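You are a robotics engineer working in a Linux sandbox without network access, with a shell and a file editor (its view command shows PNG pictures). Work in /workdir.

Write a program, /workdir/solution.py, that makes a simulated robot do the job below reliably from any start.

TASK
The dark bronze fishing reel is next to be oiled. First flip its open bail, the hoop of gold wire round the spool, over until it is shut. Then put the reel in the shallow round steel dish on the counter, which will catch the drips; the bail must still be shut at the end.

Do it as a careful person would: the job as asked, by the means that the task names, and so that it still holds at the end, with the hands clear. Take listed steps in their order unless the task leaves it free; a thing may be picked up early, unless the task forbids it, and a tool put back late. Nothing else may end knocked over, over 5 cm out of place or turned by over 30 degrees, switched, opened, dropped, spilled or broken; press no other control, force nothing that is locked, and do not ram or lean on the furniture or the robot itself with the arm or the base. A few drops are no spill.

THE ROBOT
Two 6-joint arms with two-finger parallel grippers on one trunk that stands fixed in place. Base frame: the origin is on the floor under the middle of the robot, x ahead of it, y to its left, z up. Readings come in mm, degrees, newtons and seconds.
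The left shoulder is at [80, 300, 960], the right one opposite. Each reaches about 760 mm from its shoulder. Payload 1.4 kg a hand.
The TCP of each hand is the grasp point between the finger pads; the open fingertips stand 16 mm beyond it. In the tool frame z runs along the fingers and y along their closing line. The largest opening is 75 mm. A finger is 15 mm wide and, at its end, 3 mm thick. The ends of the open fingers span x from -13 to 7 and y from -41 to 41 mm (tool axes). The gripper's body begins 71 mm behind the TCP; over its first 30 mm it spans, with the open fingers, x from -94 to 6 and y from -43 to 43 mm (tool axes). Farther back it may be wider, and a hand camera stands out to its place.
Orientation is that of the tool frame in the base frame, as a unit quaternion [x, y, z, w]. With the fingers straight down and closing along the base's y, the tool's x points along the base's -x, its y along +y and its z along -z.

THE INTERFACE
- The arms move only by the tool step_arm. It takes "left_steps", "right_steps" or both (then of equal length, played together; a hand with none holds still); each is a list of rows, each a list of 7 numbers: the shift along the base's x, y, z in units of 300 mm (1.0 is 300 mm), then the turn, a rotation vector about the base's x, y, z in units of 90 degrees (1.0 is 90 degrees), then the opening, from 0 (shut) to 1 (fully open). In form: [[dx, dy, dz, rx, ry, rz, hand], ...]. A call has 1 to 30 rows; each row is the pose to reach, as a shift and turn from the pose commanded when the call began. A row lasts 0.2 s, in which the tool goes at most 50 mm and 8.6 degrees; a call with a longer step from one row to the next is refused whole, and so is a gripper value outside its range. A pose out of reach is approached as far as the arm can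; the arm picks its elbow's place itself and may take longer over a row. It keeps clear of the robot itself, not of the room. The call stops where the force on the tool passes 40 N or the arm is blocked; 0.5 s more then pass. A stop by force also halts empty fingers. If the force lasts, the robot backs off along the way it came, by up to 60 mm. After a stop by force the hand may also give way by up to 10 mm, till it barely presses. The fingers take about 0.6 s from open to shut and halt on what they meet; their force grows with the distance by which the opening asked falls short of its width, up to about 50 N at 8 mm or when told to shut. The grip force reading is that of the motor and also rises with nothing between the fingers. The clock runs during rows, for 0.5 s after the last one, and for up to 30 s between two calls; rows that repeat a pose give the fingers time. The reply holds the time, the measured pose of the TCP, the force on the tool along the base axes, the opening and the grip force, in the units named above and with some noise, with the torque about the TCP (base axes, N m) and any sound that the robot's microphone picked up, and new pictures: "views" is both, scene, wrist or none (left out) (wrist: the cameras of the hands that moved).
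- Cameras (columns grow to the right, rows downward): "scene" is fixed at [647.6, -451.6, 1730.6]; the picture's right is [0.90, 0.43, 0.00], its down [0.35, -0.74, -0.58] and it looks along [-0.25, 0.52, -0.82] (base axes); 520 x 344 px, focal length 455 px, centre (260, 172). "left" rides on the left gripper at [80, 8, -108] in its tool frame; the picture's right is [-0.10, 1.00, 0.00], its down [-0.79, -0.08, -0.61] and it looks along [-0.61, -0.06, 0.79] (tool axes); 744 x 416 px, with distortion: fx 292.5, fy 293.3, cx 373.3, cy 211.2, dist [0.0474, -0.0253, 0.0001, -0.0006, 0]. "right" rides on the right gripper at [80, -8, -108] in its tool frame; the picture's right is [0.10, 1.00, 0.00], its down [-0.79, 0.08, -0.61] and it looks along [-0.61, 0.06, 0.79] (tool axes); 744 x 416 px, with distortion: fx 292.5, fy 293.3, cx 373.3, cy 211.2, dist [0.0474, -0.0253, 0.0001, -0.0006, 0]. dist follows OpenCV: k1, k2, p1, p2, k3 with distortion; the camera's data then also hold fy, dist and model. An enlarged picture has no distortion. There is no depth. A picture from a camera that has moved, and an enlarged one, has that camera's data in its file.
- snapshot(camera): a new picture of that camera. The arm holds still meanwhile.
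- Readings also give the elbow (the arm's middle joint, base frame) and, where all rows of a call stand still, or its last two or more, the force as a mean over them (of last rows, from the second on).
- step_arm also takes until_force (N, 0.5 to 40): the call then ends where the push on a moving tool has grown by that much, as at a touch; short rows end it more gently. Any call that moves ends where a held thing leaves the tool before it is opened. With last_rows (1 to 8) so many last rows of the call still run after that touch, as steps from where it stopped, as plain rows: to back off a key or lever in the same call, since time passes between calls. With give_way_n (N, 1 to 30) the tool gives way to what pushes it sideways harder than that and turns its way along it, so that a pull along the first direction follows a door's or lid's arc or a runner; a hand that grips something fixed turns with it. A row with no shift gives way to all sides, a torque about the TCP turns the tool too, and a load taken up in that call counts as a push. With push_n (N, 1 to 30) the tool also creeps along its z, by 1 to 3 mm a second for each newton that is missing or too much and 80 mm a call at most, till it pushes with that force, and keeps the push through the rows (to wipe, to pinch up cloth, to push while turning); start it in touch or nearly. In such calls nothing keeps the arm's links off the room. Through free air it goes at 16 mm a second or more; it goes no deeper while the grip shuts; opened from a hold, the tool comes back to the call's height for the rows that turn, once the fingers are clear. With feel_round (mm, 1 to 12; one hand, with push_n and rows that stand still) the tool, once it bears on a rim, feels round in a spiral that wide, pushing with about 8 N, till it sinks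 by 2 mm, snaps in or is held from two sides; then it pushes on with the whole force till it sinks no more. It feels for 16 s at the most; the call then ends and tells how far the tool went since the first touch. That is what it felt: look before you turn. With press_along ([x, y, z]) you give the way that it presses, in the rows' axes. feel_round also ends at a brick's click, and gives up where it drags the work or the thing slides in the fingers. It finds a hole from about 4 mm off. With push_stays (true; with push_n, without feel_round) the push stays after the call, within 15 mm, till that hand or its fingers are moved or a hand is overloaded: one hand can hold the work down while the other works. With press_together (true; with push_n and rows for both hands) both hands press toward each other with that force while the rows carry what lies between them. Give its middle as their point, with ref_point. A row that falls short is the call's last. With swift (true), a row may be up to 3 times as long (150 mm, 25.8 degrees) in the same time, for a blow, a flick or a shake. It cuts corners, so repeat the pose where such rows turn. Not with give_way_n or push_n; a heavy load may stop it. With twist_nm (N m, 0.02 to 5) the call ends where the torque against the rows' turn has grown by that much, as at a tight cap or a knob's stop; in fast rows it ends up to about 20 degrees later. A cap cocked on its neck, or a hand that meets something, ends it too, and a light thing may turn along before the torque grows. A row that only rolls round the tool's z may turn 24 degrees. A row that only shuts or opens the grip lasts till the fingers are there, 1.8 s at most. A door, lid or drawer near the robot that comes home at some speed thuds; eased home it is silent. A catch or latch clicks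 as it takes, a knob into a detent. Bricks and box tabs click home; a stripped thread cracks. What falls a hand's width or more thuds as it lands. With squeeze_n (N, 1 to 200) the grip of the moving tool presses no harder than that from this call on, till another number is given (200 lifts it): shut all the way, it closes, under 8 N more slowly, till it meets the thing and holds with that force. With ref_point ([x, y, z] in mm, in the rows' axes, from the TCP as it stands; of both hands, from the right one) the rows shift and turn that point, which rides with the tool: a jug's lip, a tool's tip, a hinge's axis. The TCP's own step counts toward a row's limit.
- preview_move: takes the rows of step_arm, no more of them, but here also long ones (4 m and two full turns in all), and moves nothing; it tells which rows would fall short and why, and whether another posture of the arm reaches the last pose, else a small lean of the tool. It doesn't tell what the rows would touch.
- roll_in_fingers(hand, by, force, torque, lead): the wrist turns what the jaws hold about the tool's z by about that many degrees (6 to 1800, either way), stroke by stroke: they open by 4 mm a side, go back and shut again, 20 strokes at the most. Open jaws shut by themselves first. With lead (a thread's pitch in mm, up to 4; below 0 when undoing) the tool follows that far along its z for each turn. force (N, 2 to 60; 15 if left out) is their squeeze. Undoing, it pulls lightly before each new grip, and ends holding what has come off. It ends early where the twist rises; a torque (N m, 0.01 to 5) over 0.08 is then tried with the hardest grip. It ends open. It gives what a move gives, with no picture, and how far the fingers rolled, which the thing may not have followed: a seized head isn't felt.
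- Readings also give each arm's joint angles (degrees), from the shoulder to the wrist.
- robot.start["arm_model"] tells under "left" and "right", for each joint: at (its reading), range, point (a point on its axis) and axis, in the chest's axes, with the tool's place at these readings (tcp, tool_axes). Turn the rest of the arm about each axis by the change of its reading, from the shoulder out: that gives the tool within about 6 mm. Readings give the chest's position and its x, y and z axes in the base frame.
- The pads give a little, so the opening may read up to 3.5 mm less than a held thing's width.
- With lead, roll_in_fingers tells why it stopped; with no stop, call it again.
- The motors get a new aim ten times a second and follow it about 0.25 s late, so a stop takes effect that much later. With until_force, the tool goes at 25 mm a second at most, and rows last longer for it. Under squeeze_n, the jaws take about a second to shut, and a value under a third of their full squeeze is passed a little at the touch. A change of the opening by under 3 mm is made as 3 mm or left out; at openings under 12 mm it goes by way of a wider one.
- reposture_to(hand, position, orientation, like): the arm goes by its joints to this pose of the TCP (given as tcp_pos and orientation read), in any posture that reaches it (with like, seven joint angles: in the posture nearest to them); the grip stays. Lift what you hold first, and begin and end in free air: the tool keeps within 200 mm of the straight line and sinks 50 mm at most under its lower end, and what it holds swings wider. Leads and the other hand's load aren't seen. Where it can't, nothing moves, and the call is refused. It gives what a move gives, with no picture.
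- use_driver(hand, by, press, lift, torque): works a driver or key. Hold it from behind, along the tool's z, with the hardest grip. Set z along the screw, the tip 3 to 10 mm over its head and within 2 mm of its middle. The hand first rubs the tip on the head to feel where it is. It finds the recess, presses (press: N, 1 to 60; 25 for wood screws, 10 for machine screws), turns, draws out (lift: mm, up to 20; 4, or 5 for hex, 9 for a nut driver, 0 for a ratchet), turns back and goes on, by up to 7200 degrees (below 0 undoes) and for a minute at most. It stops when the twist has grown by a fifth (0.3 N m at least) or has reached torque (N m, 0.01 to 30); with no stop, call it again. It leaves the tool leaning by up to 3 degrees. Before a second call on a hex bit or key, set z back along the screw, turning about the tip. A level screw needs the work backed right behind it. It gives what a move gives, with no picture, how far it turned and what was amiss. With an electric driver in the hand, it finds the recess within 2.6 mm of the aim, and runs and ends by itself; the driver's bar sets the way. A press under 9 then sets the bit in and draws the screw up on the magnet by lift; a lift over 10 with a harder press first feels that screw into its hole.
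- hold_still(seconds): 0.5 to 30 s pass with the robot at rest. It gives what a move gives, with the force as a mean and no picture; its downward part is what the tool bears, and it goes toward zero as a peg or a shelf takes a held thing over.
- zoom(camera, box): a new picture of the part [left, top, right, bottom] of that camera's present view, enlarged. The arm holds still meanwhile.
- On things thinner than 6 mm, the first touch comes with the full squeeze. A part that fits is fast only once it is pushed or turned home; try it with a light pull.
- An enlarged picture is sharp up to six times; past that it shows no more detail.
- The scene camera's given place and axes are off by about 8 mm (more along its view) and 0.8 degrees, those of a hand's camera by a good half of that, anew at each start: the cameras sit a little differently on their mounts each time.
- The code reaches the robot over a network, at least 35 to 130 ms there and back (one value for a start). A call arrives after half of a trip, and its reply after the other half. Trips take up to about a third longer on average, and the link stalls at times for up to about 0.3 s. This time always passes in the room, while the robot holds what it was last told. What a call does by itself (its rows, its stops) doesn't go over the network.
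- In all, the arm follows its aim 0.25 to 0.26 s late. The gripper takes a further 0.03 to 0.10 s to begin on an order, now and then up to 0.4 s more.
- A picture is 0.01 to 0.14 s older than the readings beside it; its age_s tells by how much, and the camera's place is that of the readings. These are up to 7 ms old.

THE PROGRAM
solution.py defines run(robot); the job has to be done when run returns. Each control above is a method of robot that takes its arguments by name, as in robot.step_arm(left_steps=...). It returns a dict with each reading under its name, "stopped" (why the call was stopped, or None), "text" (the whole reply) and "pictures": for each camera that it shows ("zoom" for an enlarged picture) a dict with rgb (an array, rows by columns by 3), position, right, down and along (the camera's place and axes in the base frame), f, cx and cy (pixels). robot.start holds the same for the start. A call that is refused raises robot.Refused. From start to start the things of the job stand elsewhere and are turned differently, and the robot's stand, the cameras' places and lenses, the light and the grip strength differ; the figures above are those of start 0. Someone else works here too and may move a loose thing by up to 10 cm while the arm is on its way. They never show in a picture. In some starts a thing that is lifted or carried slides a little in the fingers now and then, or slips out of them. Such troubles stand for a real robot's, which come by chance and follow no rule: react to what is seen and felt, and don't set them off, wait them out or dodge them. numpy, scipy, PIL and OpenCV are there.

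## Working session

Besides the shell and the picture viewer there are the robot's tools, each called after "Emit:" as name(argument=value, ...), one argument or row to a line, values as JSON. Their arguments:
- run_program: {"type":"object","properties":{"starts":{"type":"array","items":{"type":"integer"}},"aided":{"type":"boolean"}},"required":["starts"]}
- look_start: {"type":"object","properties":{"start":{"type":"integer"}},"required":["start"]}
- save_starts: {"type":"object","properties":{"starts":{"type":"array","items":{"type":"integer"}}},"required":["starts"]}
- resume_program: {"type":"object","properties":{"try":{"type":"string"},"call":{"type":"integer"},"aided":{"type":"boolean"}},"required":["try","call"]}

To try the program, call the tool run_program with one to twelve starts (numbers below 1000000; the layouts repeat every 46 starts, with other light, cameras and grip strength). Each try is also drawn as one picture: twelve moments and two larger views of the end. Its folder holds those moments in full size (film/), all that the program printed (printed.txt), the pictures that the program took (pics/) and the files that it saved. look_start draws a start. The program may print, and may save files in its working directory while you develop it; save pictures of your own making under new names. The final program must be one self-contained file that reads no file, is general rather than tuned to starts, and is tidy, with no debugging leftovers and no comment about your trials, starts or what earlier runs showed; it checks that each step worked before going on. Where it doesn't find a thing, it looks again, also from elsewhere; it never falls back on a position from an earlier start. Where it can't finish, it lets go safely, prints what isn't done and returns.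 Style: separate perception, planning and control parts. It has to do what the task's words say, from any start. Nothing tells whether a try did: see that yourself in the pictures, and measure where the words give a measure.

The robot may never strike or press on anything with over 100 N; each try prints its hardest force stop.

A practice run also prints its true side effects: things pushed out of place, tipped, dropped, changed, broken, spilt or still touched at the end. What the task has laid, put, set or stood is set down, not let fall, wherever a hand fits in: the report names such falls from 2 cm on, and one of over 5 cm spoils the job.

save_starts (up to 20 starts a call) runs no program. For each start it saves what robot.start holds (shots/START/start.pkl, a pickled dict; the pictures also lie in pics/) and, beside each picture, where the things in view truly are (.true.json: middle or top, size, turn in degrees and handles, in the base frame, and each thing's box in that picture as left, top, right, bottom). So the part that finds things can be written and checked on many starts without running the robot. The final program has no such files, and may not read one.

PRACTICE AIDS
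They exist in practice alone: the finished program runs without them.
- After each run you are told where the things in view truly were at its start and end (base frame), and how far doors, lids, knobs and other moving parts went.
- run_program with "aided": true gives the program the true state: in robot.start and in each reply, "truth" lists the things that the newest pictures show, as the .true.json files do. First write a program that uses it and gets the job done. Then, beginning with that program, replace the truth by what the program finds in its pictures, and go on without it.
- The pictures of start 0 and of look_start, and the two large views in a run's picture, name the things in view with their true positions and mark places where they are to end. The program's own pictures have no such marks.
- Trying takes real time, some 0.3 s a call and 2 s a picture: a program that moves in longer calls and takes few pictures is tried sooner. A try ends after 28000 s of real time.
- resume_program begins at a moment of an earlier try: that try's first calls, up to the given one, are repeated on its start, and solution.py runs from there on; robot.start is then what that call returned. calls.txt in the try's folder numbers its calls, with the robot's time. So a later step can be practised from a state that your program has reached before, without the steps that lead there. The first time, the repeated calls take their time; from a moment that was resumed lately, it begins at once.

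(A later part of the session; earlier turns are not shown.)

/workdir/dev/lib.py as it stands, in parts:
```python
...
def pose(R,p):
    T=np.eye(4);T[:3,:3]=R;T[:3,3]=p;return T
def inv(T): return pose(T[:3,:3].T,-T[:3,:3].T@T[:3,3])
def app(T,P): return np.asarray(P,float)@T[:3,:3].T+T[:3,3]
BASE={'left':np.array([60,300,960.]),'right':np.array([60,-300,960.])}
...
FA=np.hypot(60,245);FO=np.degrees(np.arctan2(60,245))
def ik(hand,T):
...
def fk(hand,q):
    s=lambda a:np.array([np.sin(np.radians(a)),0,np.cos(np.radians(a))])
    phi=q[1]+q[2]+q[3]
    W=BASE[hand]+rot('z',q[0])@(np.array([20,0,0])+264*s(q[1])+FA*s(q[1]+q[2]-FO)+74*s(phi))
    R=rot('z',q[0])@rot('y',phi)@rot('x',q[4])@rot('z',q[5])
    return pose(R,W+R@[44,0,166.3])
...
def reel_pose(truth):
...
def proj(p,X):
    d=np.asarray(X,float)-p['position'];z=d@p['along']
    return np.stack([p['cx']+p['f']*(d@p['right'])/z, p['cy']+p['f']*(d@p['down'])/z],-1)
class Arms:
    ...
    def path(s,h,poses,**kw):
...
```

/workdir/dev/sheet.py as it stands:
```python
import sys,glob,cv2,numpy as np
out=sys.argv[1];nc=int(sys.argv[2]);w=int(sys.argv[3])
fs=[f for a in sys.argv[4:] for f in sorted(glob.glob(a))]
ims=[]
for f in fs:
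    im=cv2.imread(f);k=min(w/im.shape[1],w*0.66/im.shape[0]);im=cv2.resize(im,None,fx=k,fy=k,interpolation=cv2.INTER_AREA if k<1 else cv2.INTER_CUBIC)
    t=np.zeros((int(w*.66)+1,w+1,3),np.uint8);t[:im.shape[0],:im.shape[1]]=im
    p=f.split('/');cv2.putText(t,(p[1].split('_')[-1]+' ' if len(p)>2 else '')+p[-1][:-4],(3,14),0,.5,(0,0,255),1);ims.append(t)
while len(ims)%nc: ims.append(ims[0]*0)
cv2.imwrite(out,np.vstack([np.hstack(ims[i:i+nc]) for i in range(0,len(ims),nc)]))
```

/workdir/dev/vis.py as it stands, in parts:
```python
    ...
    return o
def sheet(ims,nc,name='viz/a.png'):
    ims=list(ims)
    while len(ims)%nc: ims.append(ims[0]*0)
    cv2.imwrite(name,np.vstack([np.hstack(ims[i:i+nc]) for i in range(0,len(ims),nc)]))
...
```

View /workdir/start0/pics/000_scene.png

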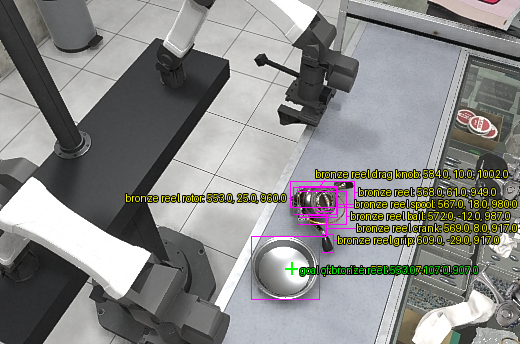

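View /workdir/runs/009_start2/pics/002_zoom.png

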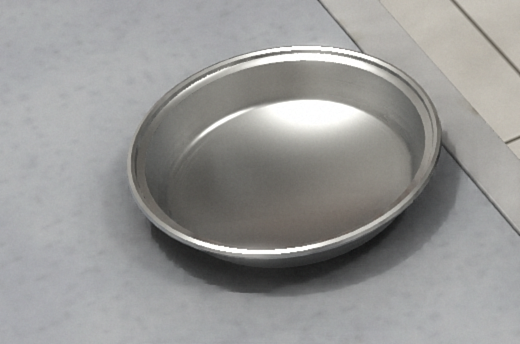

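View /workdir/runs/009_start2/pics/001_zoom.png

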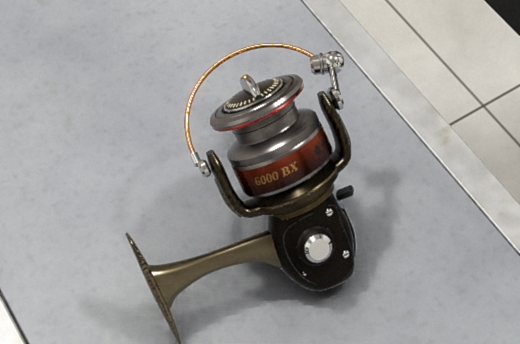

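```bash
cd /workdir; cat > dev/errfit.py <<'E'
import sys;sys.path.insert(0,'dev')
from vis import *
from scipy.optimize import least_squares
np.set_printoptions(precision=2)
D=pickle.load(open('dev/fit1.pkl','rb'))
def camp(p):
    U,_,W=np.linalg.svd(np.c_[p['right'],p['down'],p['along']]);return pose(U@W,p['position'])
st={s:pickle.load(open(f'shots/{s}/start.pkl','rb')) for s in (2,11)}
def mount(d,h): return inv(pose(Ro.from_quat(d[h+'_orientation']).as_matrix(),d[h+'_tcp_pos']))@camp(d['pictures'][h])
for s in st:
    for h in BASE: M=mount(st[s],h);print(s,h,M[:3,3],np.round(M[:3,:3].ravel(),3))
sets=[(2,'left',range(1,10)),(2,'right',range(10,18)),(11,'left',range(19,29)),(11,'right',range(29,38))]
def vec(T): return np.r_[Ro.from_matrix(T[:3,:3]).as_rotvec(degrees=True),T[:3,3]]
def mat(x): return pose(Ro.from_rotvec(x[:3],degrees=True).as_matrix(),x[3:])
def height(h,q):
    s=lambda a:np.cos(np.radians(a));T=fk(h,q);phi=q[1:4].sum()
    z1=264*s(q[1]);z2=z1+FA*s(q[1]+q[2]-FO);z3=z2+74*s(phi)
    return 1.0*z1/2+1.0*(z1+z2)/2+.5*(z2+z3)/2+1.0*(app(T,[-35,0,-100])[2]-960)
def torque(h,q): return np.array([-(height(h,q+.01*e)-height(h,q-.01*e))/np.radians(.02)*9.81e-3 for e in np.eye(6)])
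data=[]
for s,h,ks in sets:
    M=mount(st[s],h);L=[]
    for k in ks:
        Q,p,_,W=D[k];C=camp(p);T=C@inv(M);q=ik(h,T);L.append((q,torque(h,q),inv(C)@W,Q))
    data.append((h,M,L))
def res(x,mode,show=False):
    K=x[:6];B=x[6:12];out=[];pr=[K/3,B/(1 if mode else .001)]
    for i,(h,M,L) in enumerate(data):
        y=x[12+18*i:30+18*i];d=y[:6];m=y[6:12];b=y[12:]
        pr+=[d/2.5,m/[.4,.4,.4,3,3,5],b/np.array([.3,.3,.3,2,2,2])]
        for q,t,X,Q in L:
            T=mat(b)
            T=pose(np.eye(3),BASE[h])@T@pose(np.eye(3),-BASE[h])@fk(h,q+d+K*t+B*np.tanh(t/.05))
            e=vec(inv(T@M@mat(m)@X)@Q);out.append(e)
        if show: print(h,'off',d,'mount',m,'base',b,'rms',np.sqrt((np.array(out[-len(L):])**2).mean(0)))
    if show: print('K',K,'B',B)
    return np.r_[(np.array(out)/[.4,.4,.4,1,1,1]).ravel(),np.concatenate(pr)]
for mode in (0,1):
    r=least_squares(res,np.zeros(12+72),args=(mode,));print(mode,r.cost);res(r.x,mode,True)
E
python3 dev/errfit.py
cat > dev/lay.py <<'E'
import sys,json,glob;sys.path.insert(0,'dev')
from lib import *
def layout(s):
    t=[]
    for f in glob.glob(f'shots/{s}/pics/*.true.json'):
        d=json.load(open(f));t+=d if isinstance(d,list) else d['things']
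    Q=reel_pose(t);D=[x['centre'] for x in t if 'dish' in x['name']]
    return Q,(np.array(D[0]) if D else None)
if __name__=='__main__':
  for s in range(46):
    Q,D=layout(s);g=app(Q,[55,0,-21]);psi=np.degrees(np.arctan2(Q[1,2],Q[0,2]))
    f=lambda p:[int(np.hypot(*(p-BASE[h])[:2])) for h in BASE]
    print(s,Q[:2,3].astype(int),int(psi),f(g),D[:2].astype(int),f(D),end=' | ' if s%2==0 else '\n')
E
python3 dev/lay.py
```

```text
2 left [  80.3     7.75 -108.77] [-0.1  -0.79 -0.61  0.99 -0.08 -0.06  0.   -0.61  0.79]
2 right [  79.91   -8.38 -107.48] [ 0.1  -0.79 -0.61  0.99  0.08  0.06  0.   -0.61  0.79]
11 left [  79.73    7.86 -108.32] [-0.1  -0.79 -0.61  0.99 -0.08 -0.06 -0.   -0.61  0.79]
11 right [  79.75   -7.34 -107.31] [ 0.1  -0.79 -0.61  0.99  0.08  0.06  0.   -0.61  0.79]
0 49.740489617389336
left off [ 0.95  1.19 -1.42  3.61  0.56  1.27] mount [-0.    0.03 -0.06  2.67 -1.35  5.35] base [ 0.   -0.02  0.01  7.   -0.01 -0.44] rms [0.3  0.22 0.28 0.59 0.58 0.62]
right off [ 0.43  0.92 -1.3   0.37  1.14 -1.9 ] mount [-0.26 -0.25 -0.09 -3.26 -3.77 -7.77] base [-0.37 -0.28  0.01 -0.95  0.57  0.28] rms [0.14 0.15 0.08 0.26 0.37 0.46]
left off [-0.69  0.87 -1.29  1.38 -2.29  4.37] mount [ 0.1  -0.15  0.17 -2.94  0.98  8.  ] base [ 0.2   0.   -0.01  2.15 -3.14  0.56] rms [0.2  0.16 0.11 0.72 0.52 0.19]
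right off [-0.04  1.07 -1.26  1.84  1.18  1.97] mount [-0.15 -0.33 -0.23  0.82 -2.62 -2.88] base [-0.09 -0.08 -0.    2.44  0.18  2.3 ] rms [0.3  0.14 0.17 0.31 0.28 0.44]
K [ 0.   -0.    0.11  0.39 -0.16  0.51] B [ 0.  0. -0.  0.  0.  0.]
1 48.8338348055337
left off [ 0.95  0.83 -1.02  2.93  0.56  1.27] mount [ 0.    0.03 -0.06  2.66 -1.37  5.32] base [-0.   -0.02  0.01  6.9   0.04 -0.5 ] rms [0.29 0.22 0.27 0.58 0.57 0.64]
right off [ 0.43  0.53 -0.85 -0.32  1.13 -1.9 ] mount [-0.26 -0.25 -0.09 -3.25 -3.77 -7.76] base [-0.37 -0.29  0.01 -0.96  0.56  0.27] rms [0.14 0.15 0.08 0.25 0.36 0.45]
left off [-0.69  0.49 -0.86  0.69 -2.28  4.38] mount [ 0.1  -0.15  0.17 -2.94  1.02  7.95] base [ 0.21  0.01 -0.01  2.08 -3.12  0.51] rms [0.2  0.17 0.12 0.7  0.54 0.2 ]
right off [-0.05  0.68 -0.81  1.14  1.17  1.96] mount [-0.15 -0.34 -0.23  0.81 -2.6  -2.89] base [-0.09 -0.08 -0.    2.42  0.19  2.29] rms [0.3  0.14 0.17 0.32 0.26 0.45]
K [ 0.   -0.    0.13  0.38 -0.27 -0.38] B [ 0.    0.4  -0.57  0.72  0.03  0.08]
0 [551  26] -26 [558, 634] [ 553 -107] [639, 529] | 1 [621 113] 58 [538, 674] [ 561 -121] [654, 532]
2 [436  65] -85 [485, 568] [ 396 -280] [670, 336] | 3 [464 -10] -63 [531, 550] [ 412 -173] [589, 374]
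4 [477 139] 115 [414, 554] [ 475 -256] [693, 417] | 5 [577 219] 19 [496, 753] [ 497 -113] [601, 475]
6 [502 176] 171 [473, 608] [ 518 -303] [757, 458] | 7 [577 175] 32 [491, 709] [ 434 -278] [688, 374]
8 [534 -24] -134 [627, 568] [ 538 -252] [730, 480] | 9 [603 183] 105 [510, 677] [ 566 -157] [681, 525]
10 [571 231] 95 [464, 694] [ 627 -161] [730, 583] | 11 [528  25] 126 [528, 516] [ 453 -157] [602, 418]
12 [610 123] 30 [535, 698] [ 517 -227] [697, 462] | 13 [658 210] 35 [565, 788] [ 529 -146] [647, 493]
14 [562  65] -141 [604, 629] [435 -59] [519, 445] | 15 [556 118] -79 [573, 697] [ 518 -113] [616, 494]
16 [616  13] -2 [601, 664] [ 557 -179] [690, 511] | 17 [549  48] 78 [499, 562] [ 527 -231] [707, 472]
18 [521  69] 39 [465, 588] [ 477 -157] [618, 440] | 19 [523 135] 39 [443, 636] [565 -41] [609, 567]
20 [650 164] -90 [657, 796] [ 581 -216] [733, 527] | 21 [637 196] 5 [570, 789] [ 524 -103] [614, 504]
22 [660 107] -41 [649, 776] [ 637 -170] [744, 591] | 23 [770  99] 46 [689, 796] [538 -22] [576, 552]
24 [539 202] 39 [445, 697] [ 460 -247] [677, 403] | 25 [641 152] 53 [548, 719] [ 593 -136] [688, 557]
26 [619 152] -20 [581, 763] [ 530 -162] [659, 489] | 27 [684 172] -39 [660, 833] [ 676 -205] [796, 623]
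28 [460  20] -131 [541, 527] [ 506 -229] [691, 451] | 29 [583 176] 80 [484, 672] [ 407 -186] [597, 365]
30 [553 163] -167 [542, 654] [535 -68] [600, 528] | 31 [605  27] 56 [555, 610] [ 576 -201] [719, 525]
32 [587 125] -50 [581, 730] [530  30] [542, 574] | 33 [529  87] -90 [563, 652] [ 486 -120] [598, 462]
34 [538  12] -109 [609, 608] [ 504 -324] [765, 444] | 35 [639 203] -27 [602, 815] [ 398 -127] [544, 379]
36 [557  35] 90 [519, 552] [ 501 -190] [659, 454] | 37 [651 170] -46 [633, 808] [ 701 -225] [828, 645]
38 [572  -7] -95 [644, 636] [ 480 -188] [643, 434] | 39 [544 114] 126 [495, 583] [481 -72] [561, 478]
40 [420 121] -140 [453, 551] [ 565 -145] [673, 528] | 41 [484 177] 30 [401, 653] [ 505 -103] [600, 486]
42 [575 201] 151 [514, 668] [724 -81] [765, 699] | 43 [551  58] 41 [496, 601] [ 436 -127] [568, 413]
44 [643 109] -36 [628, 762] [554 -44] [601, 556] | 45 [620 166] -100 [629, 766] [696 -87] [744, 670]
```

```bash
cd /workdir; cat > dev/top.py <<'E'
import sys;sys.path.insert(0,'dev')
from lay import *
ims=[]
for s in map(int,sys.argv[1:]):
    d=pickle.load(open(f'shots/{s}/start.pkl','rb'));p=d['pictures']['scene']
    xs=np.arange(1000,250,-2.5);ys=np.arange(550,-550,-2.5);Y,X=np.meshgrid(ys,xs)
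    uv=proj(p,np.stack([X,Y,X*0+900],-1)).astype(np.float32)
    im=cv2.remap(p['rgb'][:,:,::-1],uv[...,0],uv[...,1],cv2.INTER_LINEAR);cv2.putText(im,str(s),(3,20),0,.7,(0,0,255),2);ims.append(im)
cv2.imwrite('viz/a.png',np.vstack([np.hstack(ims[i:i+3]) for i in range(0,len(ims),3)]))
E
python3 dev/top.py 23 27 42 37 20 45 22 13 32 2 40 34
```

```text
(no output)
```

View /workdir/viz/a.png

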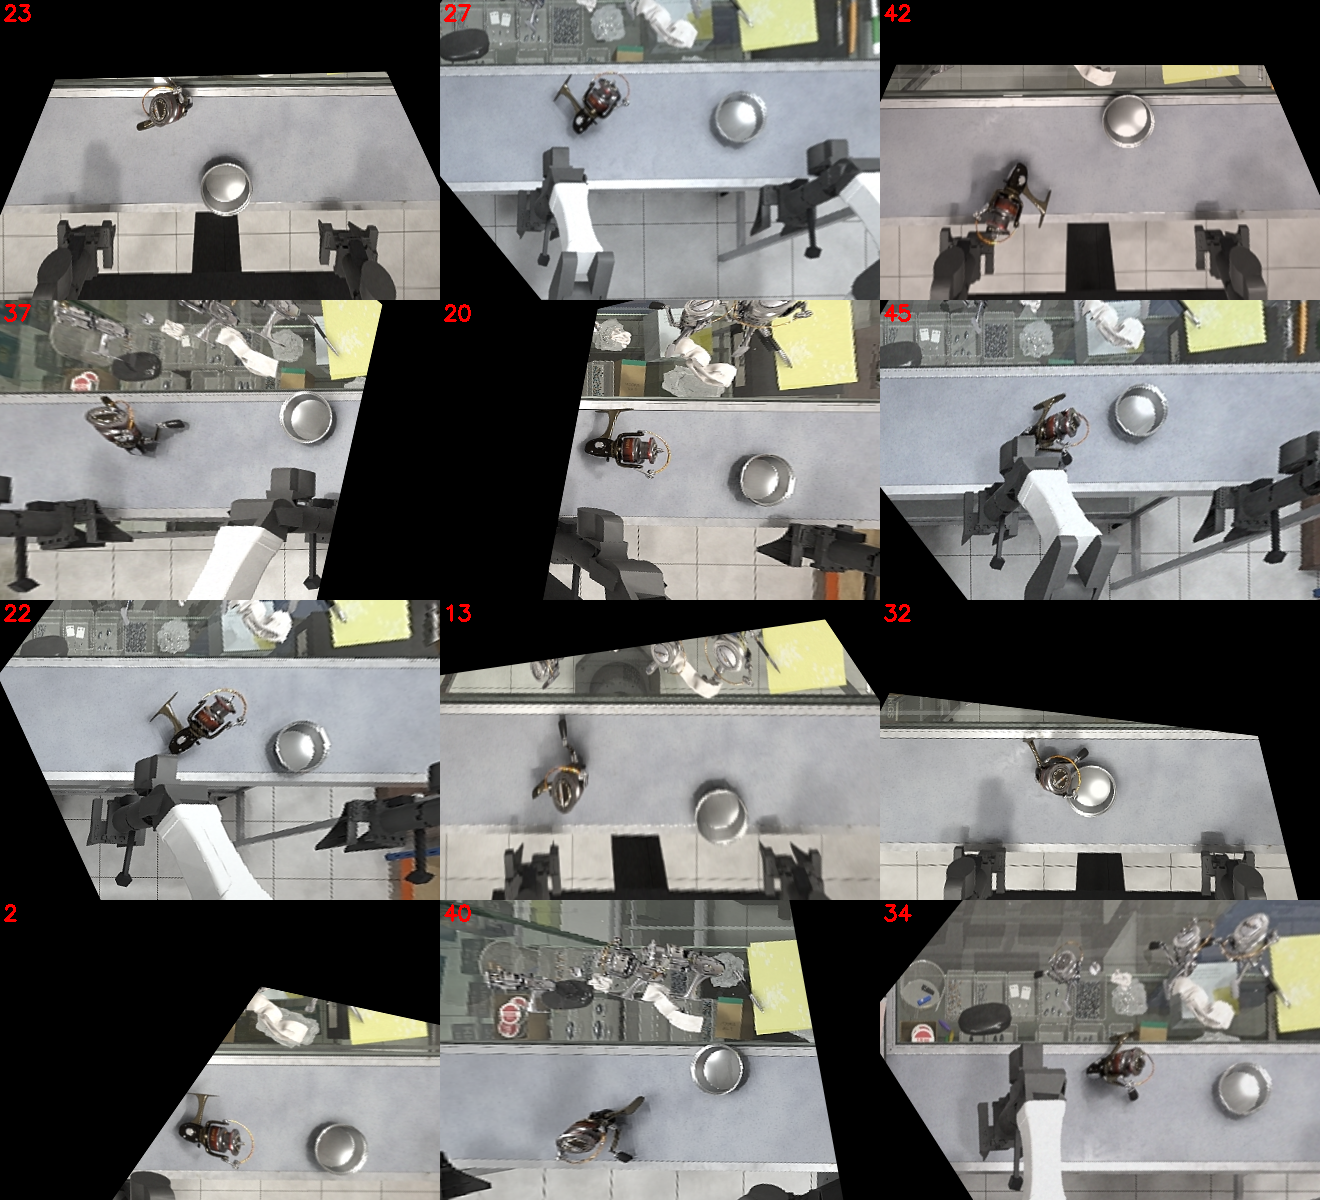

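```bash
mkdir -p /workdir/src; cd /workdir; python3 - <<'E'
import sys;sys.path.insert(0,'dev')
from lib import *
np.set_printoptions(precision=4)
for h in BASE:
    L=[]
    for s in range(48):
        d=pickle.load(open(f'shots/{s}/start.pkl','rb'));p=d['pictures'][h]
        L.append(inv(pose(Ro.from_quat(d[h+'_orientation']).as_matrix(),d[h+'_tcp_pos']))@pose(np.c_[p['right'],p['down'],p['along']],p['position']))
    print(np.mean(L,0)[:3],np.std(L,0)[:3].max(0))
print({k:(v if k!='rgb' else v.shape) for k,v in p.items()})
print(list(d.keys()));print(d['text'][:600])
V=pickle.load(open('runs/009_start2/views.pkl','rb'))
for k in (0,1): print({k:(v if k!='rgb' else v.shape) for k,v in V[k][1].items()})
print(np.array([[pickle.load(open(f'shots/{s}/start.pkl','rb'))['pictures'][h][k] for k in('f','fy','cx','cy')] for s in range(4) for h in BASE]))
E
python3 dev/sheet.py viz/a.png 3 440 'runs/009_start11/pics/002_zoom.png' 'shots/32/pics/*left.png' 'shots/22/pics/*right.png' 'shots/27/pics/*right.png' 'shots/37/pics/*right.png' 'shots/20/pics/*right.png'
```

```text
[[  -0.0976   -0.7871   -0.6091   79.8164]
 [   0.9952   -0.0775   -0.0594    7.9457]
 [  -0.0004   -0.612     0.7909 -108.2349]] [0.0013 0.0012 0.0013 0.4051]
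[[   0.0978   -0.7869   -0.6093   79.9803]
 [   0.9952    0.0775    0.0597   -7.6928]
 [   0.0002   -0.6122    0.7907 -107.2618]] [0.0011 0.0011 0.0011 0.449 ]
{'position': array([ 157.1, -469. , 1141. ]), 'right': array([-0.0932,  0.9956, -0.0017]), 'down': array([0.7827, 0.0743, 0.6179]), 'along': array([ 0.6154,  0.0563, -0.7862]), 'f': 292.5, 'cx': 373.3, 'cy': 211.2, 'fy': 293.3, 'dist': array([ 0.0474, -0.0253,  0.0001, -0.0006,  0.    ]), 'model': 'radial', 'age_s': 0.034, 'rgb': (416, 744, 3)}
['stopped', 'text', 't', 'left_tcp_pos', 'left_orientation', 'left_force', 'left_ft_torque', 'left_opening', 'left_gripper_force', 'left_joint angles', 'left_elbow', 'right_tcp_pos', 'right_orientation', 'right_force', 'right_ft_torque', 'right_opening', 'right_gripper_force', 'right_joint angles', 'right_elbow', 'chest position', 'chest axes', 'pictures', 'arm_model']
t: 0.0
left_tcp_pos: [307.3, 299.6, 1032.8]
left_orientation: [0.004, 1.0, 0.002, 0.004]
left_force: [-0.1, -0.5, -0.4]
left_ft_torque: [-0.03, 0.0, 0.03]
left_opening: 75.0
left_gripper_force: 0.0
left_joint angles: [0.3, 4.8, 0.0, 87.4, 87.4, 90.2, -0.2]
left_elbow: [102.1, 300.0, 1222.9]
right_tcp_pos: [238.1, -461.6, 1034.2]
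right_orientation: [0.002, 1.0, -0.001, 0.003]
right_force: [0.3, 0.4, 0.6]
right_ft_torque: [0.0, 0.01, -0.01]
right_opening: 75.0
right_gripper_force: 0.0
right_joint angles: [-36.2, 1.3, 0.0, 90.8, 87.5, 89.8, -36.0]
right_elbow: [81.1, -315.1, 1224.0]
chest positio
{'position': array([ 659.3,  488.9, 1641.3]), 'right': array([-0.8215,  0.5702,  0.    ]), 'down': array([ 0.3739,  0.5387, -0.755 ]), 'along': array([-0.4305, -0.6202, -0.6558]), 'f': 1412.3, 'cx': 382.5, 'cy': -170.0, 'age_s': 0.036, 'rgb': (344, 520, 3)}
{'position': array([443.8, 284. , 980.5]), 'right': array([ 0.9999,  0.0024, -0.0152]), 'down': array([0.0148, 0.1018, 0.9947]), 'along': array([ 0.0039, -0.9948,  0.1018]), 'f': 427.4, 'cx': 372.4, 'cy': 302.4, 'age_s': 0.028, 'rgb': (417, 744, 3)}
[[292.5 293.3 373.3 211.2]
 [292.5 293.3 373.3 211.2]
 [292.5 293.3 373.3 211.2]
 [292.5 293.3 373.3 211.2]
 [292.5 293.3 373.3 211.2]
 [292.5 293.3 373.3 211.2]
 [292.5 293.3 373.3 211.2]
 [292.5 293.3 373.3 211.2]]
```

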